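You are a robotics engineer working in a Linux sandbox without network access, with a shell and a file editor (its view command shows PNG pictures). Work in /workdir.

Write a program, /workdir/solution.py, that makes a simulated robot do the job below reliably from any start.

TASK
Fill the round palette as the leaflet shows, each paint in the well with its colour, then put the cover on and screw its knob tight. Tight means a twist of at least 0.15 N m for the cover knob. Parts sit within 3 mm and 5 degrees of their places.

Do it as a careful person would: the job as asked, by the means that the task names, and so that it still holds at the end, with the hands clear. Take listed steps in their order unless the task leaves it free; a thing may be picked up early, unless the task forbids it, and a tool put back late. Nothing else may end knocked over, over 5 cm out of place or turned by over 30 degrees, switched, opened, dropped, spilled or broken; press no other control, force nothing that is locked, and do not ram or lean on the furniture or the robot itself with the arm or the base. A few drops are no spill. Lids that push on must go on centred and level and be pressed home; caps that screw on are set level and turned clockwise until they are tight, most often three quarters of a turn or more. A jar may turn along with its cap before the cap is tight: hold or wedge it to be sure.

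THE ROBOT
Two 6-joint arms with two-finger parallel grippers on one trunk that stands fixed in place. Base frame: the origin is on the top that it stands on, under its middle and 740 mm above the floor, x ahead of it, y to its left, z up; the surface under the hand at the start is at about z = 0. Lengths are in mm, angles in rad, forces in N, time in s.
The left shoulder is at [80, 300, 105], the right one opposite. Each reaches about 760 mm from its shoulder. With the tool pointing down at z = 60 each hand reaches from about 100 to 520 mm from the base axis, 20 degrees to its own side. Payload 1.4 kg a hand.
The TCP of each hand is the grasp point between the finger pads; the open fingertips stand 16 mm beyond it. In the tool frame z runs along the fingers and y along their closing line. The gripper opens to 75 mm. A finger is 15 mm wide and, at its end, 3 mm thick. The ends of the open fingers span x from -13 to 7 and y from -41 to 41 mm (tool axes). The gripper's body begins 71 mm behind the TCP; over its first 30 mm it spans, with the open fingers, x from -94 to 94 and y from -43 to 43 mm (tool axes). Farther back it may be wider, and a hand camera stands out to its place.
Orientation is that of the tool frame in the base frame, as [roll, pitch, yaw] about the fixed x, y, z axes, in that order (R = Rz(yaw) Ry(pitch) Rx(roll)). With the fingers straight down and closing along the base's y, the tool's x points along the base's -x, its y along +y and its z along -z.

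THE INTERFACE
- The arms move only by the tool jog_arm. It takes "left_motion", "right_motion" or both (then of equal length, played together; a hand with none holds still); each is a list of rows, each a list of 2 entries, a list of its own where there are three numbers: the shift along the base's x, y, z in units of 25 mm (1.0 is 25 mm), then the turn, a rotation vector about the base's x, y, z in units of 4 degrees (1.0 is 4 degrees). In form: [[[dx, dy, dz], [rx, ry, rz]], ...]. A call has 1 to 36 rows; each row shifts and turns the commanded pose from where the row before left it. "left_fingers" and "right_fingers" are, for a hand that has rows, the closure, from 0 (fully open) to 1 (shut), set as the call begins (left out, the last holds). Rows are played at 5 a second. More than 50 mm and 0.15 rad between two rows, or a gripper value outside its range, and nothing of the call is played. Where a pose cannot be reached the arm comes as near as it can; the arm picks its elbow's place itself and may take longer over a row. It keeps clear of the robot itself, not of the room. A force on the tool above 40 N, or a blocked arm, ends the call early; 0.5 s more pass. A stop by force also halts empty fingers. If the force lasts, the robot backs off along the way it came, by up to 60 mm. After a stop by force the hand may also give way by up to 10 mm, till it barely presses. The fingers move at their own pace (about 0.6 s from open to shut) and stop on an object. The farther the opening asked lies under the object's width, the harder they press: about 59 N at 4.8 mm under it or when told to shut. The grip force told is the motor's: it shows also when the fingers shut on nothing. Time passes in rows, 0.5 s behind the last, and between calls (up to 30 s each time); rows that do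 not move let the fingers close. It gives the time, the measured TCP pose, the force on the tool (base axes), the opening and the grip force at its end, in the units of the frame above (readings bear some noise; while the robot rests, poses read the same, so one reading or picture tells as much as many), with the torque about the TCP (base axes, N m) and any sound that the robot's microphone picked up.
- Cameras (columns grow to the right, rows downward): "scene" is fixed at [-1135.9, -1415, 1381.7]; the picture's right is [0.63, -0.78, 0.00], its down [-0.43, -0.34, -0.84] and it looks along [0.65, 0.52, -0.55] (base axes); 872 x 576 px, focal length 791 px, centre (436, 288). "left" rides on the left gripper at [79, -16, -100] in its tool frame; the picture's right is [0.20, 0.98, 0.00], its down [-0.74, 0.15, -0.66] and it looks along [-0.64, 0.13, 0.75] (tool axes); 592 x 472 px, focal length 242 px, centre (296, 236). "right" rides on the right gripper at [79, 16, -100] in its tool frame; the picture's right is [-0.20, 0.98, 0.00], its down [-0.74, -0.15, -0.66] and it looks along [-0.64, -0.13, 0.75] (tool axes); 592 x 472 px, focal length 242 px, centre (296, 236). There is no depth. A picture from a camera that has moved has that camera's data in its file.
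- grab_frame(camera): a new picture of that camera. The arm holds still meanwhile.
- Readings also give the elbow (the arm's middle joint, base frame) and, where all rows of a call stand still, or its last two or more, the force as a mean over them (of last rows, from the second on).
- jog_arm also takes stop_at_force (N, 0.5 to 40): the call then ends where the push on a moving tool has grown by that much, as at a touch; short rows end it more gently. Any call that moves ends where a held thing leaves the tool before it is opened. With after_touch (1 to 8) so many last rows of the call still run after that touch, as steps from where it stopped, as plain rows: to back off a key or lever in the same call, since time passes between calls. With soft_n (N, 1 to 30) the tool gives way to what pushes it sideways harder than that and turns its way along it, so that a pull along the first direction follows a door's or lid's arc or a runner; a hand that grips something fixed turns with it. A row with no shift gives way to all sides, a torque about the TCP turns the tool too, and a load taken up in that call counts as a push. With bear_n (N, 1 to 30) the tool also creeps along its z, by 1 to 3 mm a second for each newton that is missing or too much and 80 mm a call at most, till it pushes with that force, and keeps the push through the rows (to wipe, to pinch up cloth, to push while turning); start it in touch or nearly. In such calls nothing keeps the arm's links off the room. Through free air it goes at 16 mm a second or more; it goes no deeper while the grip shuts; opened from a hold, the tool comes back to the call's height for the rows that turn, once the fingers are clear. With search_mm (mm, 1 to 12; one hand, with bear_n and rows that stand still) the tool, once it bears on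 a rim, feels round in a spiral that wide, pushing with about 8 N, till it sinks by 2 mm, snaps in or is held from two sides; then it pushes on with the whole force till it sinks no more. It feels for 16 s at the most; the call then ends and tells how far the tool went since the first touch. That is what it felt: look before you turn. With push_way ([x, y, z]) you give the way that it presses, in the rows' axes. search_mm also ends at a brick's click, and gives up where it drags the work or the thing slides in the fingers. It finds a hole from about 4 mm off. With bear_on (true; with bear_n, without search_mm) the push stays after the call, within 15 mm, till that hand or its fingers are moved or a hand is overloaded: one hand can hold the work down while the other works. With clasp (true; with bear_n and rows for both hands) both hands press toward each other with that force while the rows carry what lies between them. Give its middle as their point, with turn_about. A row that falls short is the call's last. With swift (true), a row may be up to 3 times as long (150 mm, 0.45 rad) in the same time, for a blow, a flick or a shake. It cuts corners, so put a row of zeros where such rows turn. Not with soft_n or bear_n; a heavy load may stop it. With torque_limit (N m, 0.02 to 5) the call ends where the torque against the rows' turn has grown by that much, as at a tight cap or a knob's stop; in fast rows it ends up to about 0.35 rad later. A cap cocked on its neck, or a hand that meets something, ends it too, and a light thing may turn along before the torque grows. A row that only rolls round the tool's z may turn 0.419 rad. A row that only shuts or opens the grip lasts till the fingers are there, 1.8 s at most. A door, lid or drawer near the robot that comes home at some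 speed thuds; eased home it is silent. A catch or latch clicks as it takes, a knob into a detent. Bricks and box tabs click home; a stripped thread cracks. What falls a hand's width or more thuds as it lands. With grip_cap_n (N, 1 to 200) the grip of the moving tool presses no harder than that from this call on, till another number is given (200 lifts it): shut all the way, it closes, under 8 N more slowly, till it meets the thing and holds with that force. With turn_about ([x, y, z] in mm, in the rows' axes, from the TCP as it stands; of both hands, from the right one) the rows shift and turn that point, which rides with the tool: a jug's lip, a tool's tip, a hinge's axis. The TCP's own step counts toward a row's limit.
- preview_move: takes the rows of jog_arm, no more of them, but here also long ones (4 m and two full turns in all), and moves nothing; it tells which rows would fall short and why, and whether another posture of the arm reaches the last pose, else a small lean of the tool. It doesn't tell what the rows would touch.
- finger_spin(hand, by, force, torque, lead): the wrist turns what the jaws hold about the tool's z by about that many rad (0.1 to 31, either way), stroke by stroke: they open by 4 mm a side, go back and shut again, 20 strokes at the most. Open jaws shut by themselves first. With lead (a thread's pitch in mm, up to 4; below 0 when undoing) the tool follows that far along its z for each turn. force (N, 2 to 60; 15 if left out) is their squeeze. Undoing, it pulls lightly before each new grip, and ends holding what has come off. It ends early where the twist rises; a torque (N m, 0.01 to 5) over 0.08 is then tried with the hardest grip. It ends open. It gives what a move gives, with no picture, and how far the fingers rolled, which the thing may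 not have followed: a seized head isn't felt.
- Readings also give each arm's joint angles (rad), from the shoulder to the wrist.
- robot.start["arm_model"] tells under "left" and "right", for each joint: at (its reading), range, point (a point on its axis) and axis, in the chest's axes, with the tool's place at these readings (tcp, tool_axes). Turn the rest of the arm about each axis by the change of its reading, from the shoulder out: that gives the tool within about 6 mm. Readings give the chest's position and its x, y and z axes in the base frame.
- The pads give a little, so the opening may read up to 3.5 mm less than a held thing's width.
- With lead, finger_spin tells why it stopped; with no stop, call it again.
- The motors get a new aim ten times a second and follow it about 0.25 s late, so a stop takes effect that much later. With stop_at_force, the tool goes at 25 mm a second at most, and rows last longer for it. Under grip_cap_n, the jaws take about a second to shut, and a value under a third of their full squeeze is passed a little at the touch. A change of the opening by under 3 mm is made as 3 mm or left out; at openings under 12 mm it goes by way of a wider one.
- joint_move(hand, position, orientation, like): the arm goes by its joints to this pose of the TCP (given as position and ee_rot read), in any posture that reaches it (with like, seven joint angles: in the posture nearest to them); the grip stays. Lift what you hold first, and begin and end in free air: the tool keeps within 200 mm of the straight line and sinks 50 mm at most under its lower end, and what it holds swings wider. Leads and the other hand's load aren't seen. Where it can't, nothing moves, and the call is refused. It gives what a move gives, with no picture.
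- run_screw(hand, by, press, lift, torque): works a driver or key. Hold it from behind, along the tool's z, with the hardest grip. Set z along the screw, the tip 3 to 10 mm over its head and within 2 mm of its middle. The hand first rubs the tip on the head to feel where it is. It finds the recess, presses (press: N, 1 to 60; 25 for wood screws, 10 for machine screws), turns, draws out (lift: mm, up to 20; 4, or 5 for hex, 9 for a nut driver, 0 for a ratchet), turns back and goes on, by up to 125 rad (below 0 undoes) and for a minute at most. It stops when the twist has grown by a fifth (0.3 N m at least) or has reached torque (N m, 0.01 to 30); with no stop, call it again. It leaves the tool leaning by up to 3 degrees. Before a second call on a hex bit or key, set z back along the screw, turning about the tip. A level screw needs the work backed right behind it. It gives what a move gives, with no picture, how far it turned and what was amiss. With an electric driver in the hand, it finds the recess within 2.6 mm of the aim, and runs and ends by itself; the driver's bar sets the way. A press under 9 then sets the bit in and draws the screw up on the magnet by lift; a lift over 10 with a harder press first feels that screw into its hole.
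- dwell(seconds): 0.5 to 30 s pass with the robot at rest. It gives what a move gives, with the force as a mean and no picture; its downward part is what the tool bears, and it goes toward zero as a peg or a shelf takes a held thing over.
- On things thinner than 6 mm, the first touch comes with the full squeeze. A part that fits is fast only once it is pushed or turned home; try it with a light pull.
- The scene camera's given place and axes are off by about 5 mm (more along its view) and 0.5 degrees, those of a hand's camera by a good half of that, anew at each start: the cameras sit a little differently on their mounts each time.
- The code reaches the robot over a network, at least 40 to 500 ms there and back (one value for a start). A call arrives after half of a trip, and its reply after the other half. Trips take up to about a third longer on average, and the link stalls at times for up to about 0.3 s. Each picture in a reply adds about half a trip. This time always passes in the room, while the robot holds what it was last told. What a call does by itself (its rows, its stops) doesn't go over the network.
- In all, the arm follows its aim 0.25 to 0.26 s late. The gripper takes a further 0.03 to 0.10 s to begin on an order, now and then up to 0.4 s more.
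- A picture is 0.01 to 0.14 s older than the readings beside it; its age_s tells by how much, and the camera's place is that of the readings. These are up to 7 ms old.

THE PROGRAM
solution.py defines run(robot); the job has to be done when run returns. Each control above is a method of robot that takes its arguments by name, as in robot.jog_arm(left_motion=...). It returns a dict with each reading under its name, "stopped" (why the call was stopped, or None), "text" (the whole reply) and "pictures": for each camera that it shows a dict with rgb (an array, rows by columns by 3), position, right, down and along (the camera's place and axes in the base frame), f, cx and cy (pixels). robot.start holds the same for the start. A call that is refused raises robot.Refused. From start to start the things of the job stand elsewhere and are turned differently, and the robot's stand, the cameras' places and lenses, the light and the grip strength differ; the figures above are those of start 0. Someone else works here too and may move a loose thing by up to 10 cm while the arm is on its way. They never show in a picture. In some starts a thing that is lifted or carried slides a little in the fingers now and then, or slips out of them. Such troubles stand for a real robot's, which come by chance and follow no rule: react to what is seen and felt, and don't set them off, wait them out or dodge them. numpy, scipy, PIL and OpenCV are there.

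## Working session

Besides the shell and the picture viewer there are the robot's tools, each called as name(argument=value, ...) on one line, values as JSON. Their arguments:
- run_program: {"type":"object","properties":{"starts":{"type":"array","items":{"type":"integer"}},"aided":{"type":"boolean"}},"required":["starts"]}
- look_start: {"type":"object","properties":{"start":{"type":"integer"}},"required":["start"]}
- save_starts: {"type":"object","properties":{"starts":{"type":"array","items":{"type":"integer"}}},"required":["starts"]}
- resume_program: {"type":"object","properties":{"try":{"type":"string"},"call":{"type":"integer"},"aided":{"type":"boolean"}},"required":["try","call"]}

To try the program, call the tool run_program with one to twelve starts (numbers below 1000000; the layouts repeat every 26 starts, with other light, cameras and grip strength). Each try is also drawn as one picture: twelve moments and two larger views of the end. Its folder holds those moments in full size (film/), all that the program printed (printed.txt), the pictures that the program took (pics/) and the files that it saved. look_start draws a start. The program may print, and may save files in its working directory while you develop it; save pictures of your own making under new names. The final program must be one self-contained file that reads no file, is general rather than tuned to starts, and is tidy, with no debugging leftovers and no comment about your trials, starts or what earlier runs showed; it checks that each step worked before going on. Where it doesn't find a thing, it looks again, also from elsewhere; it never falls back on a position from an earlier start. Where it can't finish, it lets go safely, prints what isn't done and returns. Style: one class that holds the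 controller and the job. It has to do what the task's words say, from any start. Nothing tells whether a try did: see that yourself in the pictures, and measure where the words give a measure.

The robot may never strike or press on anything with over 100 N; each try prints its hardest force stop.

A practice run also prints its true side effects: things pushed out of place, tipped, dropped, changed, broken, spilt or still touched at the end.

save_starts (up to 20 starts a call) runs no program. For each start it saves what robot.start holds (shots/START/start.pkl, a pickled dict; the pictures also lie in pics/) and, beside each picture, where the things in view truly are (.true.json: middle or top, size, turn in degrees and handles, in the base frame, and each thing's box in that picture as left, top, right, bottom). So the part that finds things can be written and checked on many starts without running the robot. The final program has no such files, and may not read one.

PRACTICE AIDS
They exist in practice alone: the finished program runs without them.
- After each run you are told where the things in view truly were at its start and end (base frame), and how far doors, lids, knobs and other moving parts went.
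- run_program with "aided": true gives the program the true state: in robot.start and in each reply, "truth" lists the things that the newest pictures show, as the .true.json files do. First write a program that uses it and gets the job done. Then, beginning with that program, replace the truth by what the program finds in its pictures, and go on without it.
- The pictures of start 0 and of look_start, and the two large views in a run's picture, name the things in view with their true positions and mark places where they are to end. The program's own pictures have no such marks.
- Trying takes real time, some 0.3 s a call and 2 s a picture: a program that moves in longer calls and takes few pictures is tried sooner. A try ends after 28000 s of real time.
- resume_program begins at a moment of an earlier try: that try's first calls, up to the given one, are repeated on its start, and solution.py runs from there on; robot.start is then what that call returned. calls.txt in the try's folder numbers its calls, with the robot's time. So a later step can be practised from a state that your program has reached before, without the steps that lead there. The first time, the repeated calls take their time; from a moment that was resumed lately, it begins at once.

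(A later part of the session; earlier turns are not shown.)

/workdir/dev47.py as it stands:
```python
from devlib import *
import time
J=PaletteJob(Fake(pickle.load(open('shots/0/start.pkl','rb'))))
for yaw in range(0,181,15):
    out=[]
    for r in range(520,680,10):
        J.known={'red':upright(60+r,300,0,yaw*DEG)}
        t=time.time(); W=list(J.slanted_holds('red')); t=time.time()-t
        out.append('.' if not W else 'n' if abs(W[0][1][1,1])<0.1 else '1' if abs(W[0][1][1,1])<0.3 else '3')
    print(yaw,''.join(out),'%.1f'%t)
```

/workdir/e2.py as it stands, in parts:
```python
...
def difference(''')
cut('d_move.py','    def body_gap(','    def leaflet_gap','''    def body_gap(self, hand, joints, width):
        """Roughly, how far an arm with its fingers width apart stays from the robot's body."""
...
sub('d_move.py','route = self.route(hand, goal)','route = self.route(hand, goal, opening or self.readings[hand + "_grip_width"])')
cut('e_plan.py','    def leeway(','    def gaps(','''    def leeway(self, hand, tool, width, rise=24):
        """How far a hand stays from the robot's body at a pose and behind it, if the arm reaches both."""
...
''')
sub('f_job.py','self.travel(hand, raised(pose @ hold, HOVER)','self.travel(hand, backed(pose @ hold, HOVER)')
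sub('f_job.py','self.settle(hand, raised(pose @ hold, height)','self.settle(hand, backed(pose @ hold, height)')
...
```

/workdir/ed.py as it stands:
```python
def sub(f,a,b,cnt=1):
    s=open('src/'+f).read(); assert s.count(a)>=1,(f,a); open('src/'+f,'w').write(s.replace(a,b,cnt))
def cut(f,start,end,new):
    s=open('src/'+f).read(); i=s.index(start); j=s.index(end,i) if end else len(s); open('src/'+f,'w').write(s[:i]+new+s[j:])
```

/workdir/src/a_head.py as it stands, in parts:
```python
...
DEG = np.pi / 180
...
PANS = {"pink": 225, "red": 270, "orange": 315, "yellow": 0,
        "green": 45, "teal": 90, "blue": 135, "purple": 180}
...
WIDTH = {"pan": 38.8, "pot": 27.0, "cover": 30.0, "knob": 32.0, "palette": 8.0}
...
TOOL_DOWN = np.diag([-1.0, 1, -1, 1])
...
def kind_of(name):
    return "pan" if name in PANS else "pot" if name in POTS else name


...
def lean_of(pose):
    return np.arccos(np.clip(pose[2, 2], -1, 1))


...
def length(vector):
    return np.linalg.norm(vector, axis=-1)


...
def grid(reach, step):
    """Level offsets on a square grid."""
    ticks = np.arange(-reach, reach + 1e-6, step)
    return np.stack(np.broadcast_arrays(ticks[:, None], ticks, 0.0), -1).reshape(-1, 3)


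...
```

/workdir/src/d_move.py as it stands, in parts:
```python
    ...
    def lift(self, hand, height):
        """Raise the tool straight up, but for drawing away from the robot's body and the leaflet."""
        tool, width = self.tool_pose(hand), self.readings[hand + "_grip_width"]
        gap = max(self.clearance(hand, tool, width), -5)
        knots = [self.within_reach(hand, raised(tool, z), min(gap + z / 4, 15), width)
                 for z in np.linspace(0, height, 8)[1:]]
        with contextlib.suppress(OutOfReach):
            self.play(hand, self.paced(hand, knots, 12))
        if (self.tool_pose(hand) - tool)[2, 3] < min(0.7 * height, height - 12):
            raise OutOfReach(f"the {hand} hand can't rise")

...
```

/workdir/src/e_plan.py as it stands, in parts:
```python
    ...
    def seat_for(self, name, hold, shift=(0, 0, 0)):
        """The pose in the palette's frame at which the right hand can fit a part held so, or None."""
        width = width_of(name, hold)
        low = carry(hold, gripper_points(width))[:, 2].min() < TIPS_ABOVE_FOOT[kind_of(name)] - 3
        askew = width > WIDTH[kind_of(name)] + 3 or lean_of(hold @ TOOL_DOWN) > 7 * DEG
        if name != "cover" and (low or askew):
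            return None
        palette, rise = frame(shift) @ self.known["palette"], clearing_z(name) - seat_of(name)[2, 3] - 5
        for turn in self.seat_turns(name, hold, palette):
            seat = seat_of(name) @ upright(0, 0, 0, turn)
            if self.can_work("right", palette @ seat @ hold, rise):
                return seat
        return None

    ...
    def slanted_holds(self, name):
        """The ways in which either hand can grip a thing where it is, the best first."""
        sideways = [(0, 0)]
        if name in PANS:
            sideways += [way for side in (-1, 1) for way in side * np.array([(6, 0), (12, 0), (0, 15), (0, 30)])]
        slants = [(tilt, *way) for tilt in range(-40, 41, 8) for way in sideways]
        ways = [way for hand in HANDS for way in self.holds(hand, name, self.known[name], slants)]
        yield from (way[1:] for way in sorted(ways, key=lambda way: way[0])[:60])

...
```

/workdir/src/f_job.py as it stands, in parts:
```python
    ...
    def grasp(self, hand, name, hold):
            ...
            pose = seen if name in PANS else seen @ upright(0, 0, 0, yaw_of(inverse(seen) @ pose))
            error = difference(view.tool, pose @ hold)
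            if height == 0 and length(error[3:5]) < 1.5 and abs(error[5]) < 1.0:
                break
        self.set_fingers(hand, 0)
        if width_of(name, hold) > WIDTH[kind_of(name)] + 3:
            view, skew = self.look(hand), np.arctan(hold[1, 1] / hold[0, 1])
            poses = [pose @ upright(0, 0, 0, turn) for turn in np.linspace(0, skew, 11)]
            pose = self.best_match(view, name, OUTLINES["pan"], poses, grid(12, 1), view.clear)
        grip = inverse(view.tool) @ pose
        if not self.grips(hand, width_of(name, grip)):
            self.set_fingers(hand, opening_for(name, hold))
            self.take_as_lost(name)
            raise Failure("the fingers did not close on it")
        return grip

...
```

```bash
cd /workdir && cat > e6.py <<'E'
from ed import *
sub('d_move.py','< min(0.7 * height, height - 12):','< min(0.5 * height, height - 22):')
cut('e_plan.py','        sideways = [(0, 0)]','        ways = [way for hand','''        sideways = [(0, -6, 6, -12, 12), (0, -15, 15, -30, 30)] if name in PANS else [(0,), (0,)]
        slants = list(itertools.product(range(-40, 41, 8), *sideways))
''')
sub('e_plan.py','''        askew = width > WIDTH[kind_of(name)] + 3 or lean_of(hold @ TOOL_DOWN) > 7 * DEG
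        if name != "cover" and (low or askew):
''','''        askew = width > WIDTH[kind_of(name)] + 3 or lean_of(hold @ TOOL_DOWN) > 7 * DEG
        if name != "cover" and (low or askew or length(hold[:2, 3]) > 9):
''')
sub('f_job.py','poses, grid(12, 1), view.clear)','poses, grid(16, 1), view.clear)')
E
PYTHONPATH=. python3 e6.py; ./mk.sh full; python3 dev47.py; cat dev13.py; time python3 dev13.py '[0,0,0]' 5 8 23 2>&1 | cut -c1-400
```

```text
0 nnnnn11333333... 0.1
15 nnnnnnn111111... 0.1
30 nnnnnnnnnnnnn3.. 0.1
45 nnnnnnnnnnn1n1.. 0.1
60 nnnnnnnnnnnnnn.. 0.1
75 nnnnnnnnnnnnnn.. 0.1
90 nnnnnnnnnnnnn1.. 0.1
105 nnnnnnnnnnnnnn.. 0.1
120 nnnnnnnnnnnnnn.. 0.1
135 nnnnnnnnnnn1n1.. 0.1
150 nnnnnnnnnnnnn3.. 0.1
165 nnnnnnn111111... 0.1
180 nnnnn11333333... 0.1
import sys,time
from devlib import *
from dev32 import things
class F(Fake):
    def preview_move(s,**k): return {}
off=np.array(eval(sys.argv[1]),float)
for s in [int(a) for a in sys.argv[2:]] or range(26):
    J=PaletteJob(F(pickle.load(open(f'shots/{s}/start.pkl','rb')))); T=things(s); J.take_turn=lambda h:None; J.hindrance=lambda *a:0
    for n in THINGS:
        p=truth(T.values(),n)
        if p is not None: J.known[n]=frame(off)@p
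    if 'palette leaflet' in T: J.leaflet=np.r_[np.array(T['palette leaflet']['centre'][:2])-[104,0],0]+off
    out=[]; t=time.time()
    for n in PARTS:
        if n not in J.known: continue
        try:
            m,h,hold=J.plan_fetch(n); assert m==n,m; tool=J.known[n]@hold; w=opening_for(n,hold); J.route(h,backed(tool,36),w); po=J.posture_of(h,tool)/DEG
            lw,rm=J.leeway(h,tool,w),J.room(n,J.known[n],hold)
            if lw<15 or rm<8 or (lean_of(hold@TOOL_DOWN)>25*DEG) or w==75: out.append(f"{n}:{h[0]}{'X' if w==75 else ''} lw{lw:.0f} room{rm:.0f} p{po[3]:.0f} s{po[4]:.0f} r{po[5]:.0f}")
        except (Failure,AssertionError) as e: out.append(f'{n} FAIL {str(e)[:9]} {J.known[n][:2,3]}')
        J.seated.append(n); del J.known[n]
    print(s,'%.0fs'%(time.time()-t),' | '.join(out),flush=True)
5 7s grey:r lw-4 room20 p0 s-0 r-32 | brown:r lw7 room14 p32 s1 r-2 | green:r lw60 room3 p0 s-0 r-110 | teal:l lw34 room6 p0 s-0 r-29 | blue:l lw0 room20 p0 s-0 r-21
8 8s black:r lw14 room20 p0 s-0 r-26 | brown:r lw11 room20 p0 s-0 r-28 | yellow:l lw6 room11 p32 s6 r-9
23 7s black:r lw1 room20 p0 s-0 r-29 | orange:r lw60 room6 p-9 s14 r57 | knob:l lw60 room14 p-11 s-30 r111
real	0m23.069s
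user	0m23.142s
sys	0m0.050s
```

run_program(starts=[31,34,49,44,45,46,47,48,50,51,38,42], aided=true)

```text
start 31: the program ran to its end; ended at 304 s after 181 calls; force stops 0; side effects: none; picture: runs/023_start31/film.png
truly, at the start (base frame, mm): round palette middle [260.0, -113.0, 35.0], turned -87.0 degrees; blue paint pan middle [90.0, -15.0, 10.0], turned -18.0 degrees; red paint pan middle [164.0, 63.0, 10.0], turned -9.0 degrees; green paint pan middle [375.0, 77.0, 10.0], turned 25.0 degrees; yellow paint pan middle [233.0, 65.0, 10.0], turned 0.0 degrees; purple paint pan middle [232.0, 170.0, 10.0], turned -2.0 degrees; orange paint pan middle [340.0, 173.0, 10.0], turned -13.0 degrees; teal paint pan middle [173.0, 159.0, 10.0], turned 3.0 degrees; pink paint pan middle [188.0, 271.0, 10.0], turned -33.0 degrees; grey paint pot middle [61.0, -174.0, 10.0], turned -73.0 degrees; black paint pot middle [163.0, -313.0, 10.0], turned -99.0 degrees; brown paint pot middle [123.0, -372.0, 10.0], turned -114.0 degrees; palette cover middle [360.0, -401.0, 18.0], turned -72.0 degrees; cover knob middle [406.0, 295.0, 9.0], turned -72.0 degrees; palette leaflet middle [526.0, 9.0, 133.0], turned -89.0 degrees
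truly, at the end (base frame, mm): round palette middle [216.0, -165.0, 35.0], turned -87.0 degrees; blue paint pan middle [90.0, -15.0, 10.0], turned -18.0 degrees; red paint pan middle [164.0, 63.0, 10.0], turned -9.0 degrees; green paint pan middle [375.0, 77.0, 10.0], turned 25.0 degrees; yellow paint pan middle [233.0, 65.0, 10.0], turned 0.0 degrees; purple paint pan middle [232.0, 170.0, 10.0], turned -2.0 degrees; orange paint pan middle [340.0, 173.0, 10.0], turned -13.0 degrees; teal paint pan middle [173.0, 159.0, 10.0], turned 3.0 degrees; pink paint pan middle [188.0, 271.0, 10.0], turned -33.0 degrees; grey paint pot middle [231.0, -189.0, 22.0], turned -129.0 degrees; black paint pot middle [229.0, -141.0, 22.0], turned 13.0 degrees; palette cover middle [360.0, -401.0, 18.0], turned -72.0 degrees; cover knob middle [406.0, 295.0, 9.0], turned -72.0 degrees; saucer middle [-43.0, -435.0, 14.0], turned -90.0 degrees; unfinished study middle [-18.0, -580.0, 33.0], turned -90.0 degrees; palette leaflet middle [526.0, 9.0, 133.0], turned -89.0 degrees
the pink pan: something is in the hand's way
the pink pan: something is in the hand's way
the pink pan: something is in the hand's way
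the pink pan: something is in the hand's way
the pink pan: something is in the hand's way
Not done: the pink pan, the red pan, the orange pan, the yellow pan, the green pan, the teal pan, the blue pan, the purple pan, the cover, the knob (something is in the hand's way).

start 34: the program ran to its end; ended at 1160 s after 569 calls; force stops 0; side effects: none; picture: runs/023_start34/film.png
truly, at the start (base frame, mm): round palette middle [246.0, -48.0, 35.0], turned -95.0 degrees; blue paint pan middle [68.0, 110.0, 10.0], turned -23.0 degrees; red paint pan middle [260.0, 127.0, 10.0], turned -3.0 degrees; green paint pan middle [323.0, 135.0, 10.0], turned 12.0 degrees; yellow paint pan middle [129.0, 218.0, 10.0], turned 15.0 degrees; purple paint pan middle [252.0, 217.0, 10.0], turned 6.0 degrees; orange paint pan middle [398.0, 219.0, 10.0], turned 11.0 degrees; teal paint pan middle [171.0, 339.0, 10.0], turned 7.0 degrees; pink paint pan middle [242.0, 312.0, 10.0], turned -11.0 degrees; grey paint pot middle [76.0, -100.0, 10.0], turned -112.0 degrees; black paint pot middle [55.0, -153.0, 10.0], turned -61.0 degrees; brown paint pot middle [-33.0, -248.0, 10.0], turned -84.0 degrees; palette cover middle [256.0, -314.0, 18.0], turned -89.0 degrees; cover knob middle [332.0, 304.0, 9.0], turned -92.0 degrees; palette leaflet middle [488.0, -50.0, 133.0], turned -90.0 degrees
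truly, at the end (base frame, mm): round palette middle [246.0, -48.0, 35.0], turned -95.0 degrees; blue paint pan middle [198.0, 8.0, 22.0], turned 130.0 degrees; red paint pan middle [239.0, -121.0, 22.0], turned -95.0 degrees; green paint pan middle [302.0, 0.0, 22.0], turned 40.0 degrees; purple paint pan middle [172.0, -42.0, 22.0], turned 175.0 degrees; orange paint pan middle [294.0, -104.0, 22.0], turned -50.0 degrees; teal paint pan middle [252.0, 26.0, 22.0], turned 86.0 degrees; pink paint pan middle [190.0, -96.0, 22.0], turned -140.0 degrees; grey paint pot middle [258.0, -73.0, 22.0], turned 0.0 degrees; black paint pot middle [262.0, -25.0, 22.0], turned -68.0 degrees; brown paint pot middle [218.0, -45.0, 22.0], turned -15.0 degrees; palette cover middle [246.0, -48.0, 39.0], turned -38.0 degrees; cover knob middle [246.0, -48.0, 66.0], turned 156.0 degrees; palette leaflet middle [488.0, -50.0, 133.0], turned -90.0 degrees; saucer middle [-93.0, -385.0, 14.0], turned -90.0 degrees; unfinished study middle [-68.0, -530.0, 33.0], turned -90.0 degrees
The palette is filled, its cover is on and the knob is tight.

start 49: the program ran to its end; ended at 944 s after 459 calls; force stops 0; side effects: none; picture: runs/023_start49/film.png
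truly, at the start (base frame, mm): round palette middle [385.0, -196.0, 35.0], turned -87.0 degrees; blue paint pan middle [187.0, -142.0, 10.0], turned -37.0 degrees; red paint pan middle [363.0, -21.0, 10.0], turned 14.0 degrees; green paint pan middle [426.0, -14.0, 10.0], turned -3.0 degrees; yellow paint pan middle [252.0, 7.0, 10.0], turned 39.0 degrees; purple paint pan middle [385.0, 77.0, 10.0], turned 6.0 degrees; orange paint pan middle [490.0, -24.0, 10.0], turned 0.0 degrees; teal paint pan middle [216.0, 180.0, 10.0], turned -45.0 degrees; pink paint pan middle [348.0, 184.0, 10.0], turned -20.0 degrees; grey paint pot middle [223.0, -319.0, 10.0], turned -74.0 degrees; black paint pot middle [151.0, -331.0, 10.0], turned -75.0 degrees; brown paint pot middle [190.0, -470.0, 10.0], turned -122.0 degrees; palette cover middle [405.0, -460.0, 18.0], turned -89.0 degrees; cover knob middle [589.0, 54.0, 9.0], turned -69.0 degrees; palette leaflet middle [638.0, -204.0, 133.0], turned -90.0 degrees; saucer middle [57.0, -535.0, 14.0], turned -90.0 degrees
truly, at the end (base frame, mm): round palette middle [385.0, -196.0, 35.0], turned -87.0 degrees; blue paint pan middle [330.0, -147.0, 22.0], turned 138.0 degrees; red paint pan middle [389.0, -270.0, 22.0], turned -87.0 degrees; green paint pan middle [435.0, -141.0, 22.0], turned 48.0 degrees; purple paint pan middle [311.0, -200.0, 22.0], turned -177.0 degrees; orange paint pan middle [441.0, -245.0, 22.0], turned -42.0 degrees; teal paint pan middle [380.0, -122.0, 22.0], turned 93.0 degrees; pink paint pan middle [336.0, -250.0, 22.0], turned -132.0 degrees; grey paint pot middle [401.0, -219.0, 22.0], turned -98.0 degrees; black paint pot middle [397.0, -170.0, 22.0], turned 50.0 degrees; brown paint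 pot middle [356.0, -197.0, 22.0], turned -58.0 degrees; palette cover middle [384.0, -196.0, 39.0], turned -49.0 degrees; cover knob middle [385.0, -196.0, 66.0], turned -133.0 degrees; saucer middle [57.0, -535.0, 14.0], turned -90.0 degrees; palette leaflet middle [638.0, -204.0, 133.0], turned -90.0 degrees; unfinished study middle [82.0, -680.0, 33.0], turned -90.0 degrees
The palette is filled, its cover is on and the knob is tight.

start 44: the program ran to its end; ended at 1012 s after 509 calls; force stops 0; side effects: none; picture: runs/023_start44/film.png
truly, at the start (base frame, mm): round palette middle [333.0, -149.0, 35.0], turned -89.0 degrees; red paint pan middle [343.0, 33.0, 10.0], turned -19.0 degrees; green paint pan middle [476.0, 32.0, 10.0], turned 28.0 degrees; yellow paint pan middle [183.0, 103.0, 10.0], turned 10.0 degrees; orange paint pan middle [442.0, 148.0, 10.0], turned -5.0 degrees; teal paint pan middle [253.0, 263.0, 10.0], turned -22.0 degrees; pink paint pan middle [332.0, 237.0, 10.0], turned 10.0 degrees; grey paint pot middle [150.0, -214.0, 10.0], turned -107.0 degrees; black paint pot middle [146.0, -375.0, 10.0], turned -70.0 degrees; brown paint pot middle [138.0, -310.0, 10.0], turned -79.0 degrees; palette cover middle [348.0, -405.0, 18.0], turned -88.0 degrees; cover knob middle [519.0, 137.0, 9.0], turned -92.0 degrees; palette leaflet middle [593.0, -242.0, 133.0], turned -91.0 degrees
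truly, at the end (base frame, mm): round palette middle [333.0, -149.0, 35.0], turned -89.0 degrees; blue paint pan middle [279.0, -97.0, 22.0], turned 136.0 degrees; red paint pan middle [333.0, -223.0, 22.0], turned -89.0 degrees; green paint pan middle [384.0, -97.0, 22.0], turned 46.0 degrees; yellow paint pan middle [407.0, -149.0, 22.0], turned 1.0 degrees; purple paint pan middle [259.0, -151.0, 22.0], turned -180.0 degrees; orange paint pan middle [386.0, -201.0, 22.0], turned -44.0 degrees; teal paint pan middle [332.0, -76.0, 22.0], turned 91.0 degrees; pink paint pan middle [281.0, -202.0, 22.0], turned -135.0 degrees; grey paint pot middle [347.0, -174.0, 22.0], turned -152.0 degrees; black paint pot middle [347.0, -125.0, 22.0], turned -23.0 degrees; brown paint pot middle [304.0, -149.0, 22.0], turned -79.0 degrees; palette cover middle [332.0, -150.0, 39.0], turned -39.0 degrees; cover knob middle [333.0, -149.0, 66.0], turned -119.0 degrees; palette leaflet middle [593.0, -242.0, 133.0], turned -91.0 degrees; saucer middle [7.0, -485.0, 14.0], turned -90.0 degrees
the knob: the left arm can't reach where it has to
The palette is filled, its cover is on and the knob is tight.

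start 45: the program ran to its end; ended at 999 s after 457 calls; force stops 0; side effects: none; picture: runs/023_start45/film.png
truly, at the start (base frame, mm): round palette middle [361.0, -212.0, 35.0], turned -92.0 degrees; blue paint pan middle [279.0, -28.0, 10.0], turned -16.0 degrees; red paint pan middle [382.0, -20.0, 10.0], turned 13.0 degrees; green paint pan middle [500.0, -42.0, 10.0], turned 9.0 degrees; yellow paint pan middle [178.0, 26.0, 10.0], turned 16.0 degrees; purple paint pan middle [383.0, 75.0, 10.0], turned 8.0 degrees; orange paint pan middle [450.0, 94.0, 10.0], turned 1.0 degrees; teal paint pan middle [189.0, 156.0, 10.0], turned 9.0 degrees; pink paint pan middle [264.0, 139.0, 10.0], turned 4.0 degrees; grey paint pot middle [222.0, -381.0, 10.0], turned -88.0 degrees; black paint pot middle [210.0, -307.0, 10.0], turned -60.0 degrees; brown paint pot middle [156.0, -478.0, 10.0], turned -89.0 degrees; palette cover middle [410.0, -462.0, 18.0], turned -90.0 degrees; cover knob middle [563.0, 107.0, 9.0], turned -98.0 degrees; palette leaflet middle [639.0, -200.0, 133.0], turned -91.0 degrees; saucer middle [57.0, -535.0, 14.0], turned -90.0 degrees
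truly, at the end (base frame, mm): round palette middle [361.0, -212.0, 35.0], turned -92.0 degrees; blue paint pan middle [310.0, -159.0, 22.0], turned 133.0 degrees; red paint pan middle [360.0, -285.0, 22.0], turned -92.0 degrees; green paint pan middle [415.0, -161.0, 22.0], turned 43.0 degrees; yellow paint pan middle [435.0, -214.0, 22.0], turned -2.0 degrees; purple paint pan middle [287.0, -210.0, 22.0], turned 178.0 degrees; orange paint pan middle [412.0, -266.0, 22.0], turned -47.0 degrees; teal paint pan middle [363.0, -138.0, 22.0], turned 88.0 degrees; pink paint pan middle [308.0, -262.0, 22.0], turned -137.0 degrees; grey paint pot middle [375.0, -237.0, 22.0], turned -120.0 degrees; black paint pot middle [376.0, -188.0, 22.0], turned 27.0 degrees; brown paint pot middle [333.0, -211.0, 22.0], turned -31.0 degrees; palette cover middle [361.0, -212.0, 39.0], turned -52.0 degrees; cover knob middle [361.0, -212.0, 66.0], turned -178.0 degrees; saucer middle [57.0, -535.0, 14.0], turned -90.0 degrees; palette leaflet middle [639.0, -200.0, 133.0], turned -91.0 degrees
The palette is filled, its cover is on and the knob is tight.

start 46: the program ran to its end; ended at 986 s after 505 calls; force stops 0; side effects: none; picture: runs/023_start46/film.png
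truly, at the start (base frame, mm): round palette middle [324.0, -202.0, 35.0], turned -83.0 degrees; red paint pan middle [370.0, -16.0, 10.0], turned 2.0 degrees; green paint pan middle [480.0, -18.0, 10.0], turned -4.0 degrees; yellow paint pan middle [214.0, 81.0, 10.0], turned 33.0 degrees; purple paint pan middle [390.0, 75.0, 10.0], turned -1.0 degrees; orange paint pan middle [491.0, 87.0, 10.0], turned 14.0 degrees; teal paint pan middle [277.0, 177.0, 10.0], turned 9.0 degrees; pink paint pan middle [375.0, 214.0, 10.0], turned -30.0 degrees; grey paint pot middle [218.0, -373.0, 10.0], turned -76.0 degrees; black paint pot middle [210.0, -421.0, 10.0], turned -99.0 degrees; brown paint pot middle [237.0, -503.0, 10.0], turned -106.0 degrees; palette cover middle [404.0, -482.0, 18.0], turned -96.0 degrees; palette leaflet middle [644.0, -168.0, 133.0], turned -88.0 degrees; saucer middle [57.0, -535.0, 14.0], turned -90.0 degrees
truly, at the end (base frame, mm): round palette middle [259.0, -219.0, 35.0], turned -83.0 degrees; blue paint pan middle [201.0, -174.0, 22.0], turned 142.0 degrees; red paint pan middle [268.0, -293.0, 22.0], turned -83.0 degrees; green paint pan middle [305.0, -161.0, 22.0], turned 52.0 degrees; yellow paint pan middle [332.0, -210.0, 22.0], turned 7.0 degrees; purple paint pan middle [185.0, -229.0, 22.0], turned -173.0 degrees; orange paint pan middle [317.0, -265.0, 22.0], turned -38.0 degrees; teal paint pan middle [249.0, -146.0, 22.0], turned 97.0 degrees; pink paint pan middle [213.0, -277.0, 22.0], turned -128.0 degrees; grey paint pot middle [276.0, -242.0, 22.0], turned -98.0 degrees; black paint pot middle [269.0, -194.0, 22.0], turned 42.0 degrees; brown paint pot middle [230.0, -223.0, 22.0], turned -55.0 degrees;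 palette cover middle [258.0, -219.0, 39.0], turned -48.0 degrees; cover knob middle [259.0, -219.0, 66.0], turned -103.0 degrees; saucer middle [57.0, -535.0, 14.0], turned -90.0 degrees; unfinished study middle [82.0, -680.0, 33.0], turned -90.0 degrees
The palette is filled, its cover is on and the knob is tight.

start 47: the program ran to its end; ended at 727 s after 368 calls; force stops 0; side effects: cw cover is still touched; picture: runs/023_start47/film.png
truly, at the start (base frame, mm): round palette middle [364.0, -207.0, 35.0], turned -97.0 degrees; blue paint pan middle [291.0, -17.0, 10.0], turned 13.0 degrees; red paint pan middle [400.0, -18.0, 10.0], turned -9.0 degrees; green paint pan middle [481.0, -30.0, 10.0], turned -3.0 degrees; yellow paint pan middle [207.0, 46.0, 10.0], turned 42.0 degrees; purple paint pan middle [401.0, 73.0, 10.0], turned 2.0 degrees; orange paint pan middle [467.0, 82.0, 10.0], turned -13.0 degrees; teal paint pan middle [307.0, 214.0, 10.0], turned -35.0 degrees; pink paint pan middle [314.0, 96.0, 10.0], turned 1.0 degrees; grey paint pot middle [234.0, -377.0, 10.0], turned -78.0 degrees; brown paint pot middle [218.0, -440.0, 10.0], turned -103.0 degrees; palette cover middle [412.0, -515.0, 18.0], turned -79.0 degrees; cover knob middle [470.0, 193.0, 9.0], turned -99.0 degrees; palette leaflet middle [633.0, -116.0, 133.0], turned -93.0 degrees; saucer middle [57.0, -535.0, 14.0], turned -90.0 degrees
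truly, at the end (base frame, mm): round palette middle [278.0, -214.0, 35.0], turned -96.0 degrees; blue paint pan middle [231.0, -157.0, 22.0], turned 129.0 degrees; red paint pan middle [270.0, -287.0, 22.0], turned -96.0 degrees; green paint pan middle [336.0, -168.0, 22.0], turned 39.0 degrees; yellow paint pan middle [352.0, -222.0, 22.0], turned -6.0 degrees; purple paint pan middle [204.0, -207.0, 22.0], turned 174.0 degrees; orange paint pan middle [325.0, -272.0, 22.0], turned -51.0 degrees; teal paint pan middle [287.0, -140.0, 22.0], turned 84.0 degrees; pink paint pan middle [221.0, -260.0, 22.0], turned -141.0 degrees; grey paint pot middle [289.0, -240.0, 22.0], turned -109.0 degrees; black paint pot middle [294.0, -191.0, 22.0], turned -109.0 degrees; brown paint pot middle [250.0, -211.0, 22.0], turned -64.0 degrees; palette cover middle [149.0, 58.0, 38.0], turned 61.0 degrees; cover knob middle [470.0, 193.0, 9.0], turned -99.0 degrees
the cover: stopped in row 3 (right hand): the held thing left the tool; the commanded pose is now the measured one
the cover: something is in the hand's way
the cover: it is no longer in the fingers
the cover: it is no longer in the fingers
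the cover: it is no longer in the fingers
Not done: the cover, the knob (it is no longer in the fingers).
the right hand can't draw back: the right arm can't reach where it has to

start 48: the program ran to its end; ended at 1132 s after 468 calls; force stops 0; side effects: none; picture: runs/023_start48/film.png
truly, at the start (base frame, mm): round palette middle [329.0, -189.0, 35.0], turned -90.0 degrees; blue paint pan middle [243.0, -20.0, 10.0], turned -13.0 degrees; red paint pan middle [402.0, -25.0, 10.0], turned -1.0 degrees; green paint pan middle [486.0, -47.0, 10.0], turned -8.0 degrees; yellow paint pan middle [312.0, 40.0, 10.0], turned 2.0 degrees; purple paint pan middle [385.0, 77.0, 10.0], turned 6.0 degrees; orange paint pan middle [508.0, 95.0, 10.0], turned -20.0 degrees; teal paint pan middle [177.0, 139.0, 10.0], turned 4.0 degrees; pink paint pan middle [367.0, 174.0, 10.0], turned 11.0 degrees; black paint pot middle [194.0, -411.0, 10.0], turned -117.0 degrees; brown paint pot middle [258.0, -507.0, 10.0], turned -82.0 degrees; palette cover middle [402.0, -466.0, 18.0], turned -89.0 degrees; cover knob middle [587.0, 101.0, 9.0], turned -110.0 degrees; palette leaflet middle [638.0, -200.0, 133.0], turned -90.0 degrees; saucer middle [57.0, -535.0, 14.0], turned -90.0 degrees
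truly, at the end (base frame, mm): round palette middle [329.0, -189.0, 35.0], turned -90.0 degrees; blue paint pan middle [277.0, -137.0, 22.0], turned 135.0 degrees; red paint pan middle [329.0, -263.0, 22.0], turned -90.0 degrees; green paint pan middle [382.0, -137.0, 22.0], turned 45.0 degrees; yellow paint pan middle [404.0, -190.0, 22.0], turned 0.0 degrees; purple paint pan middle [255.0, -189.0, 22.0], turned 180.0 degrees; orange paint pan middle [381.0, -241.0, 22.0], turned -45.0 degrees; teal paint pan middle [329.0, -115.0, 22.0], turned 90.0 degrees; pink paint pan middle [277.0, -241.0, 22.0], turned -135.0 degrees; grey paint pot middle [344.0, -214.0, 22.0], turned -133.0 degrees; black paint pot middle [344.0, -165.0, 22.0], turned -11.0 degrees; brown paint pot middle [301.0, -189.0, 22.0], turned -97.0 degrees; palette cover middle [330.0, -190.0, 39.0], turned -42.0 degrees; cover knob middle [329.0, -189.0, 66.0], turned 162.0 degrees; saucer middle [57.0, -535.0, 14.0], turned -90.0 degrees; palette leaflet middle [638.0, -200.0, 133.0], turned -90.0 degrees
The palette is filled, its cover is on and the knob is tight.

start 50: the program ran to its end; ended at 1055 s after 447 calls; force stops 0; side effects: none; picture: runs/023_start50/film.png
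truly, at the start (base frame, mm): round palette middle [388.0, -202.0, 35.0], turned -97.0 degrees; blue paint pan middle [227.0, 2.0, 10.0], turned -13.0 degrees; green paint pan middle [504.0, -20.0, 10.0], turned 1.0 degrees; yellow paint pan middle [298.0, 70.0, 10.0], turned 2.0 degrees; orange paint pan middle [477.0, 82.0, 10.0], turned -29.0 degrees; teal paint pan middle [223.0, 190.0, 10.0], turned 19.0 degrees; pink paint pan middle [396.0, 213.0, 10.0], turned 2.0 degrees; grey paint pot middle [224.0, -338.0, 10.0], turned -60.0 degrees; black paint pot middle [255.0, -411.0, 10.0], turned -73.0 degrees; brown paint pot middle [146.0, -416.0, 10.0], turned -86.0 degrees; palette cover middle [419.0, -462.0, 18.0], turned -89.0 degrees; cover knob middle [532.0, 172.0, 9.0], turned -74.0 degrees; palette leaflet middle [652.0, -233.0, 133.0], turned -90.0 degrees; saucer middle [57.0, -535.0, 14.0], turned -90.0 degrees
truly, at the end (base frame, mm): round palette middle [332.0, -178.0, 35.0], turned -97.0 degrees; blue paint pan middle [287.0, -119.0, 22.0], turned 127.0 degrees; red paint pan middle [322.0, -251.0, 22.0], turned -97.0 degrees; green paint pan middle [390.0, -132.0, 22.0], turned 37.0 degrees; yellow paint pan middle [405.0, -188.0, 22.0], turned -7.0 degrees; purple paint pan middle [259.0, -168.0, 22.0], turned 173.0 degrees; orange paint pan middle [376.0, -236.0, 22.0], turned -53.0 degrees; teal paint pan middle [341.0, -104.0, 22.0], turned 82.0 degrees; pink paint pan middle [273.0, -222.0, 22.0], turned -143.0 degrees; grey paint pot middle [343.0, -203.0, 22.0], turned -101.0 degrees; black paint pot middle [349.0, -156.0, 22.0], turned 15.0 degrees; brown paint pot middle [303.0, -174.0, 22.0], turned -4.0 degrees; palette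 cover middle [331.0, -178.0, 39.0], turned -40.0 degrees; cover knob middle [332.0, -178.0, 66.0], turned 53.0 degrees; saucer middle [57.0, -535.0, 14.0], turned -90.0 degrees; unfinished study middle [82.0, -680.0, 33.0], turned -90.0 degrees
The palette is filled, its cover is on and the knob is tight.

start 51: the program ran to its end; ended at 832 s after 434 calls; force stops 0; side effects: none; picture: runs/023_start51/film.png
truly, at the start (base frame, mm): round palette middle [380.0, -191.0, 35.0], turned -92.0 degrees; blue paint pan middle [211.0, -33.0, 10.0], turned 17.0 degrees; red paint pan middle [385.0, -15.0, 10.0], turned 1.0 degrees; green paint pan middle [448.0, -20.0, 10.0], turned 7.0 degrees; yellow paint pan middle [299.0, 4.0, 10.0], turned 29.0 degrees; purple paint pan middle [385.0, 77.0, 10.0], turned 6.0 degrees; orange paint pan middle [516.0, 78.0, 10.0], turned -10.0 degrees; teal paint pan middle [163.0, 147.0, 10.0], turned 13.0 degrees; pink paint pan middle [342.0, 182.0, 10.0], turned -6.0 degrees; black paint pot middle [204.0, -338.0, 10.0], turned -73.0 degrees; brown paint pot middle [146.0, -406.0, 10.0], turned -94.0 degrees; palette cover middle [401.0, -444.0, 18.0], turned -87.0 degrees; cover knob middle [483.0, 207.0, 9.0], turned -114.0 degrees; palette leaflet middle [644.0, -194.0, 133.0], turned -92.0 degrees; saucer middle [57.0, -535.0, 14.0], turned -90.0 degrees
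truly, at the end (base frame, mm): round palette middle [380.0, -191.0, 35.0], turned -92.0 degrees; blue paint pan middle [329.0, -137.0, 22.0], turned 133.0 degrees; red paint pan middle [377.0, -265.0, 22.0], turned -92.0 degrees; green paint pan middle [434.0, -140.0, 22.0], turned 43.0 degrees; yellow paint pan middle [454.0, -194.0, 22.0], turned -2.0 degrees; purple paint pan middle [306.0, -188.0, 22.0], turned 178.0 degrees; orange paint pan middle [430.0, -245.0, 22.0], turned -47.0 degrees; teal paint pan middle [382.0, -117.0, 22.0], turned 88.0 degrees; pink paint pan middle [326.0, -241.0, 22.0], turned -137.0 degrees; grey paint pot middle [394.0, -216.0, 22.0], turned -168.0 degrees; black paint pot middle [395.0, -167.0, 22.0], turned 14.0 degrees; brown paint pot middle [351.0, -189.0, 22.0], turned -18.0 degrees; palette cover middle [379.0, -191.0, 39.0], turned -39.0 degrees; cover knob middle [380.0, -191.0, 66.0], turned 136.0 degrees; saucer middle [57.0, -535.0, 14.0], turned -90.0 degrees; unfinished study middle [82.0, -680.0, 33.0], turned -90.0 degrees
The palette is filled, its cover is on and the knob is tight.

start 38: the program ran to its end; ended at 1195 s after 501 calls; force stops 0; side effects: none; picture: runs/023_start38/film.png
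truly, at the start (base frame, mm): round palette middle [389.0, -221.0, 35.0], turned -89.0 degrees; blue paint pan middle [192.0, -89.0, 10.0], turned -31.0 degrees; red paint pan middle [360.0, -47.0, 10.0], turned -17.0 degrees; green paint pan middle [468.0, -39.0, 10.0], turned 12.0 degrees; yellow paint pan middle [225.0, 44.0, 10.0], turned 28.0 degrees; purple paint pan middle [384.0, 75.0, 10.0], turned 18.0 degrees; orange paint pan middle [505.0, 69.0, 10.0], turned 19.0 degrees; teal paint pan middle [299.0, 175.0, 10.0], turned -5.0 degrees; pink paint pan middle [396.0, 180.0, 10.0], turned 17.0 degrees; grey paint pot middle [236.0, -378.0, 10.0], turned -124.0 degrees; black paint pot middle [176.0, -363.0, 10.0], turned -71.0 degrees; brown paint pot middle [163.0, -459.0, 10.0], turned -105.0 degrees; palette cover middle [412.0, -465.0, 18.0], turned -90.0 degrees; cover knob middle [570.0, 102.0, 9.0], turned -78.0 degrees; palette leaflet middle [638.0, -200.0, 133.0], turned -90.0 degrees; saucer middle [57.0, -535.0, 14.0], turned -90.0 degrees
truly, at the end (base frame, mm): round palette middle [389.0, -221.0, 35.0], turned -89.0 degrees; blue paint pan middle [336.0, -170.0, 22.0], turned 136.0 degrees; red paint pan middle [391.0, -295.0, 22.0], turned -89.0 degrees; green paint pan middle [440.0, -168.0, 22.0], turned 46.0 degrees; yellow paint pan middle [462.0, -220.0, 22.0], turned 1.0 degrees; purple paint pan middle [315.0, -222.0, 22.0], turned -179.0 degrees; orange paint pan middle [442.0, -272.0, 22.0], turned -44.0 degrees; teal paint pan middle [388.0, -147.0, 22.0], turned 91.0 degrees; pink paint pan middle [337.0, -274.0, 22.0], turned -134.0 degrees; grey paint pot middle [403.0, -245.0, 22.0], turned -154.0 degrees; black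 paint pot middle [402.0, -197.0, 22.0], turned 79.0 degrees; brown paint pot middle [360.0, -221.0, 22.0], turned -45.0 degrees; palette cover middle [389.0, -222.0, 39.0], turned -55.0 degrees; cover knob middle [389.0, -221.0, 66.0], turned -165.0 degrees; saucer middle [57.0, -535.0, 14.0], turned -90.0 degrees; palette leaflet middle [638.0, -200.0, 133.0], turned -90.0 degrees
the green pan: something is in the hand's way
the green pan: the right arm fell short
the green pan: something is in the hand's way
the green pan: something is in the hand's way
The palette is filled, its cover is on and the knob is tight.

start 42: the program ran to its end; ended at 981 s after 477 calls; force stops 0; side effects: none; picture: runs/023_start42/film.png
truly, at the start (base frame, mm): round palette middle [350.0, -210.0, 35.0], turned -83.0 degrees; blue paint pan middle [258.0, -29.0, 10.0], turned -3.0 degrees; red paint pan middle [318.0, -25.0, 10.0], turned 6.0 degrees; green paint pan middle [430.0, -27.0, 10.0], turned 11.0 degrees; yellow paint pan middle [273.0, 75.0, 10.0], turned 50.0 degrees; purple paint pan middle [355.0, 75.0, 10.0], turned 5.0 degrees; orange paint pan middle [476.0, 91.0, 10.0], turned -3.0 degrees; teal paint pan middle [269.0, 187.0, 10.0], turned 14.0 degrees; pink paint pan middle [382.0, 216.0, 10.0], turned -5.0 degrees; grey paint pot middle [229.0, -376.0, 10.0], turned -126.0 degrees; black paint pot middle [154.0, -331.0, 10.0], turned -60.0 degrees; brown paint pot middle [188.0, -442.0, 10.0], turned -91.0 degrees; palette cover middle [453.0, -500.0, 18.0], turned -94.0 degrees; cover knob middle [539.0, 161.0, 9.0], turned -92.0 degrees; unfinished study middle [82.0, -680.0, 33.0], turned -90.0 degrees; saucer middle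 [57.0, -535.0, 14.0], turned -90.0 degrees
truly, at the end (base frame, mm): round palette middle [350.0, -210.0, 35.0], turned -83.0 degrees; blue paint pan middle [292.0, -164.0, 22.0], turned 142.0 degrees; red paint pan middle [358.0, -283.0, 22.0], turned -83.0 degrees; green paint pan middle [396.0, -151.0, 22.0], turned 52.0 degrees; yellow paint pan middle [423.0, -201.0, 22.0], turned 7.0 degrees; purple paint pan middle [277.0, -219.0, 22.0], turned -173.0 degrees; orange paint pan middle [408.0, -255.0, 22.0], turned -38.0 degrees; teal paint pan middle [340.0, -136.0, 22.0], turned 97.0 degrees; pink paint pan middle [304.0, -268.0, 22.0], turned -128.0 degrees; grey paint pot middle [367.0, -232.0, 22.0], turned -147.0 degrees; black paint pot middle [361.0, -184.0, 22.0], turned 73.0 degrees; brown paint pot middle [322.0, -213.0, 22.0], turned -38.0 degrees; palette cover middle [350.0, -210.0, 39.0], turned -47.0 degrees; cover knob middle [350.0, -210.0, 66.0], turned 70.0 degrees; saucer middle [57.0, -535.0, 14.0], turned -90.0 degrees; unfinished study middle [82.0, -680.0, 33.0], turned -90.0 degrees
The palette is filled, its cover is on and the knob is tight.
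```

```bash
cd /workdir && for s in 31 47; do echo == $s; grep -E '!!|plan|survey|hindrance' runs/023_start$s/notes.txt | cut -c1-210 | tail -22; done; echo; tail -22 runs/023_start31/notes.txt | cut -c1-200; cat dev33.py
```

```text
== 31
[41 t=73] hindrance right inf lw -3 [ 80.04 159.83  86.8    0.    -0.   -36.31]
[42 t=73] hindrance right inf lw -5 [105.58 155.56  86.8    0.    -0.    43.16]
[43 t=73] hindrance right inf lw 1 [ 83.52 165.67  86.8    0.    -0.   -24.79]
[44 t=73] hindrance right 1 lw 3 [ 80.36 188.48  75.91   7.44   2.94 -21.44]
[45 t=73] plan grey right [ 1.58  5.89 21.2 ] yaw 75.0 lean 24.0 at [  55.76 -172.89    0.  ] yaw -1.3 lean 0.0 4.2s lw 8 room 6
[59 t=97] plan grey right [ 0.   0.  25.5] yaw 0.0 lean 0.0 at [320. -20.   0.] yaw 45.0 lean 0.0 0.1s lw 60 room 20
[78 t=130] hindrance right 2 lw 2 [ -9.42 164.93  50.23  20.5  -12.76  30.57]
[79 t=130] plan brown right [ 5.62 -5.62 20.22] yaw -45.0 lean 32.0 at [ 118.1  -372.27    0.  ] yaw -6.5 lean 0.0 2.6s lw 4 room 13
[97 t=165] plan brown right [ 0.   0.  25.5] yaw -135.0 lean 0.0 at [340. -40.   0.] yaw 180.0 lean 0.0 0.1s lw 60 room 20
[118 t=202] !! slide right [10. 10.  0.] [ 209.29 -164.23    0.  ] yaw 3.5 lean 0.0
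[127 t=218] !! recover pink ([188.0, 271.0, 10.0], -33.0, 0)
[132 t=224] !! recovered [179.26 275.23   0.  ] yaw -32.9 lean 0.0 ([188.0, 271.0, 10.0], -33.0, 0)
[132 t=224] !! slide right [10. 10.  0.] [ 209.3  -164.27    0.  ] yaw 3.5 lean 0.0
[135 t=230] !! recover pink ([188.0, 271.0, 10.0], -33.0, 0)
[140 t=235] !! recovered [179.26 275.23   0.  ] yaw -32.9 lean 0.0 ([188.0, 271.0, 10.0], -33.0, 0)
[140 t=235] !! slide right [10. 10.  0.] [ 209.34 -164.49    0.  ] yaw 3.5 lean 0.0
[149 t=252] !! recover pink ([188.0, 271.0, 10.0], -33.0, 0)
[154 t=258] !! recovered [179.26 275.23   0.  ] yaw -32.9 lean 0.0 ([188.0, 271.0, 10.0], -33.0, 0)
[154 t=258] !! slide right [10. 10.  0.] [ 209.48 -164.74    0.  ] yaw 3.4 lean 0.0
[157 t=265] !! recover pink ([188.0, 271.0, 10.0], -33.0, 0)
[162 t=271] !! recovered [179.26 275.23   0.  ] yaw -32.9 lean 0.0 ([188.0, 271.0, 10.0], -33.0, 0)
[162 t=271] !! slide right [10. 10.  0.] [ 209.45 -164.76    0.  ] yaw 3.5 lean 0.0
== 47
[217 t=438] plan teal left [ 0.   0.  25.5] yaw 90.0 lean 0.0 at [302.61 210.04   0.  ] yaw -36.7 lean 0.0 3.6s lw 54 room 20
[232 t=471] plan teal right [ 0.   0.  25.5] yaw -90.0 lean 0.0 at [180.   0.   0.] yaw -165.0 lean 0.0 0.0s lw 60 room 20
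[252 t=513] plan blue left [ 0.   0.  25.5] yaw -90.0 lean 0.0 at [279.49 -22.51   0.  ] yaw 11.2 lean 0.0 1.3s lw 60 room 20
[267 t=541] plan blue right [ 0.   0.  25.5] yaw -90.0 lean 0.0 at [240. -20.   0.] yaw 45.0 lean 0.0 0.0s lw 60 room 20
[285 t=576] plan purple left [ 0.   0.  25.5] yaw -90.0 lean 0.0 at [392.87  64.49   0.  ] yaw -0.6 lean 0.0 1.2s lw 60 room 20
[304 t=614] plan purple right [ 0.   0.  25.5] yaw -90.0 lean 0.0 at [240. -20.   0.] yaw 45.0 lean 0.0 0.0s lw 60 room 20
[322 t=649] plan cover right [ 0.  0. 38.] yaw -30.0 lean 0.0 at [ 392.05 -515.89    0.  ] yaw -3.7 lean 0.0 0.0s lw 60 room 25
[330 t=666] !! play right stopped in row 3 (right hand): the held thing left the tool; the commanded pose is now the measured one [409.8, -527.6, 65.3] 0.0
[330 t=666] !! recover cover ([413.0, -516.0, 18.0], -76.0, 0)
[335 t=673] !! recovered [ 385.83 -525.56    0.  ] yaw 0.5 lean 0.0 ([413.0, -516.0, 18.0], -76.0, 0)
[335 t=673] plan cover right [ 0.  0. 38.] yaw -60.0 lean 0.0 at [ 385.83 -525.56    0.  ] yaw 0.5 lean 0.0 0.0s lw 60 room 25
[346 t=691] !! load cover True rot [-0.06  0.37  0.  ] pos [ 1.   -0.1   3.59] q 0.79 w 28.6 SLID ([381.0, -240.0, 122.0], 4.0, 22)
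[347 t=695] !! recover cover ([379.0, -217.0, 100.0], 6.0, 28)
[350 t=699] !! recovered [ 385.2  -525.08    0.  ] yaw -0.6 lean 0.0 ([375.0, -217.0, 107.0], 6.0, 32)
[352 t=701] !! load cover False rot [0. 0. 0.] pos [0. 0. 0.] q 0.16 w 28.4  ([357.0, -217.0, 125.0], 4.0, 47)
[352 t=701] !! recover cover ([357.0, -217.0, 125.0], 4.0, 47)
[355 t=706] !! recovered [ 385.2  -525.08    0.  ] yaw -0.6 lean 0.0 ([354.0, -215.0, 128.0], 4.0, 50)
[357 t=708] !! load cover False rot [0. 0. 0.] pos [0. 0. 0.] q 0.23 w 28.4  ([353.0, -214.0, 127.0], 4.0, 50)
[357 t=708] !! recover cover ([353.0, -214.0, 127.0], 4.0, 50)
[360 t=713] !! recovered [ 385.2  -525.08    0.  ] yaw -0.6 lean 0.0 ([350.0, -212.0, 130.0], 3.0, 53)
[362 t=715] !! load cover False rot [0. 0. 0.] pos [0. 0. 0.] q 0.19 w 28.4  ([349.0, -212.0, 130.0], 3.0, 53)
[368 t=726] !! load cover True rot [  0.01 -23.59  -0.  ] pos [-12.42   0.26  -2.48] q 0.86 w 28.6 SLID ([149.0, 58.0, 38.0], 61.0, 10)

[127 t=218] settle rot [-2.14  2.27 -0.09] pos [-8.8  -9.41 -0.43]
[127 t=218] !! recover pink ([188.0, 271.0, 10.0], -33.0, 0)
[132 t=224] !! recovered [179.26 275.23   0.  ] yaw -32.9 lean 0.0 ([188.0, 271.0, 10.0], -33.0, 0)
[132 t=224] !! slide right [10. 10.  0.] [ 209.3  -164.27    0.  ] yaw 3.5 lean 0.0
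[135 t=230] settle rot [ 0.38 -2.06  0.11] pos [6.75 6.14 0.46]
[135 t=230] !! recover pink ([188.0, 271.0, 10.0], -33.0, 0)
[140 t=235] !! recovered [179.26 275.23   0.  ] yaw -32.9 lean 0.0 ([188.0, 271.0, 10.0], -33.0, 0)
[140 t=235] !! slide right [10. 10.  0.] [ 209.34 -164.49    0.  ] yaw 3.5 lean 0.0
[143 t=242] settle rot [ 0.71  0.01 -0.02] pos [ 0.76  2.07 -0.33]
[145 t=246] settle rot [0.18 0.08 0.  ] pos [0.73 0.39 0.44]
[149 t=252] settle rot [-2.1   1.91 -0.48] pos [-8.73 -9.58  0.02]
[149 t=252] !! recover pink ([188.0, 271.0, 10.0], -33.0, 0)
[154 t=258] !! recovered [179.26 275.23   0.  ] yaw -32.9 lean 0.0 ([188.0, 271.0, 10.0], -33.0, 0)
[154 t=258] !! slide right [10. 10.  0.] [ 209.48 -164.74    0.  ] yaw 3.4 lean 0.0
[157 t=265] settle rot [-1.64 -1.36  0.33] pos [ 5.85  5.76 -0.56]
[157 t=265] !! recover pink ([188.0, 271.0, 10.0], -33.0, 0)
[162 t=271] !! recovered [179.26 275.23   0.  ] yaw -32.9 lean 0.0 ([188.0, 271.0, 10.0], -33.0, 0)
[162 t=271] !! slide right [10. 10.  0.] [ 209.45 -164.76    0.  ] yaw 3.5 lean 0.0
[165 t=279] settle rot [0.64 0.05 0.2 ] pos [ 2.67  1.98 -0.01]
[167 t=283] settle rot [ 0.41  0.07 -0.1 ] pos [ 2.4   1.02 -0.25]
[169 t=286] settle rot [ 0.14  0.11 -0.1 ] pos [ 0.15  0.72 -0.25]
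[173 t=292] settle rot [-2.1   1.72 -0.53] pos [-8.8  -9.23 -0.19]
import sys
from devlib import *
d='runs/'+sys.argv[1]; lo,hi=int(sys.argv[2]),int(sys.argv[3])
J,log,views=load_run(d); ims=[]
for v in views:
    if lo<=v['n']<=hi:
        im=np.array(Image.open(v['file']).convert('RGB'))[::-1,::-1,::-1].copy()
        cv2.putText(im,f"{v['n']} {v['hand']}",(5,20),0,.7,(0,255,255),2); ims.append(im)
cols=3 if len(ims)<=9 else 4
if len(ims)>9: ims=[cv2.resize(i,None,fx=.7,fy=.7,interpolation=cv2.INTER_AREA) for i in ims]
sheet(ims,cols)
for n,name,kw,r in log:
    if lo<=n<=hi and name=='jog_arm':
        h='left' if 'left_motion' in kw else 'right'
        print(n,h,len(kw[h+'_motion']),r[h+'_position'],r[h+'_contact_force'],np.round(r[h+'_joint angles'],2),r['stopped'], [l for l in r['text'].split('\n') if 'reach' in l or 'short' in l])
```

```bash
cd /workdir && python3 dev33.py 023_start31 116 140 | cut -c1-330; cp tmp/a.png tmp/b.png; grep -n -E '^\[(11[6-9]|12[0-9]|13[0-5]) ' runs/023_start31/notes.txt | cut -c1-160
```

```text
116 right 3 [186.8, -162.1, 39.4] [-0.1, 0.5, 0.0] [ 0.68 -0.17  0.    2.32  0.96  1.56  0.63] None []
117 right 3 [185.8, -163.9, 66.4] [0.0, 0.1, -1.5] [ 0.68 -0.2   0.    2.23  1.08  1.56  0.62] None []
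119 right 7 [213.8, -161.4, 115.3] [0.4, -0.9, 0.0] [ 0.74 -0.12  0.    1.97  1.25  1.56 -0.08] None []
121 right 11 [213.5, -161.9, 99.8] [-0.9, -0.6, -0.3] [ 0.75 -0.1   0.    2.02  1.2   1.56 -0.09] None []
123 right 15 [213.9, -161.7, 78.7] [-0.1, -0.3, -0.7] [ 0.75 -0.09  0.    2.09  1.11  1.56 -0.1 ] None []
125 right 3 [214.1, -161.5, 78.7] [0.7, 1.0, -0.8] [ 0.74 -0.09  0.    2.09  1.11  1.56 -0.1 ] None []
126 right 4 [214.8, -160.8, 78.1] [-4.5, -3.4, -0.4] [ 0.74 -0.04  0.    2.06  1.14  1.56 -0.1 ] None []
127 right 8 [215.3, -161.2, 78.0] [-1.5, -1.2, -0.8] [ 0.74 -0.03  0.    2.05  1.15  1.56 -0.1 ] None []
129 right 3 [220.9, -155.8, 77.4] [-0.4, -0.4, -0.7] [ 0.74 -0.03  0.    2.05  1.12  1.56 -0.1 ] None []
130 right 3 [226.9, -150.3, 109.0] [-1.1, -1.5, -2.0] [ 0.74 -0.04  0.    1.93  1.23  1.56 -0.1 ] None []
131 right 3 [226.8, -150.6, 109.3] [0.3, -0.1, -0.3] [ 0.74 -0.04  0.    1.92  1.23  1.56 -0.1 ] None []
133 right 5 [220.9, -152.1, 115.2] [0.2, 0.1, -0.7] [ 0.68 -0.11  0.    1.96  1.23  1.57  0.34] None []
135 right 11 [221.6, -156.7, 99.1] [0.4, 0.4, 0.2] [ 0.66 -0.1   0.    2.02  1.17  1.58  0.35] None []
137 right 3 [221.6, -156.6, 99.0] [-0.5, 0.5, 0.5] [ 0.66 -0.1   0.    2.02  1.17  1.58  0.35] None []
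138 right 2 [224.2, -154.5, 110.5] [0.5, -1.4, -1.0] [ 0.67 -0.1   0.    1.97  1.21  1.59  0.35] None []
139 right 3 [224.4, -154.6, 110.7] [0.0, -1.0, -1.2] [ 0.67 -0.1   0.    1.97  1.21  1.59  0.35] None []
53:[118 t=202] seated brown True q 1.00 [ 0.01  0.02 -0.    0.6  -0.62 -1.99] ([187.0, -168.0, 22.0], 31.0, 0)
54:[118 t=202] checkpoint pink
55:[118 t=202] !! slide right [10. 10.  0.] [ 209.29 -164.23    0.  ] yaw 3.5 lean 0.0
56:[121 t=208] settle rot [ 0.03 -0.02  0.01] pos [-0.68 -0.41  1.07]
57:[123 t=212] settle rot [-0.13  0.07  0.17] pos [-0.74 -0.62  0.01]
58:[127 t=218] settle rot [-2.14  2.27 -0.09] pos [-8.8  -9.41 -0.43]
59:[127 t=218] !! recover pink ([188.0, 271.0, 10.0], -33.0, 0)
60:[132 t=224] !! recovered [179.26 275.23   0.  ] yaw -32.9 lean 0.0 ([188.0, 271.0, 10.0], -33.0, 0)
61:[132 t=224] !! slide right [10. 10.  0.] [ 209.3  -164.27    0.  ] yaw 3.5 lean 0.0
62:[135 t=230] settle rot [ 0.38 -2.06  0.11] pos [6.75 6.14 0.46]
63:[135 t=230] !! recover pink ([188.0, 271.0, 10.0], -33.0, 0)
```

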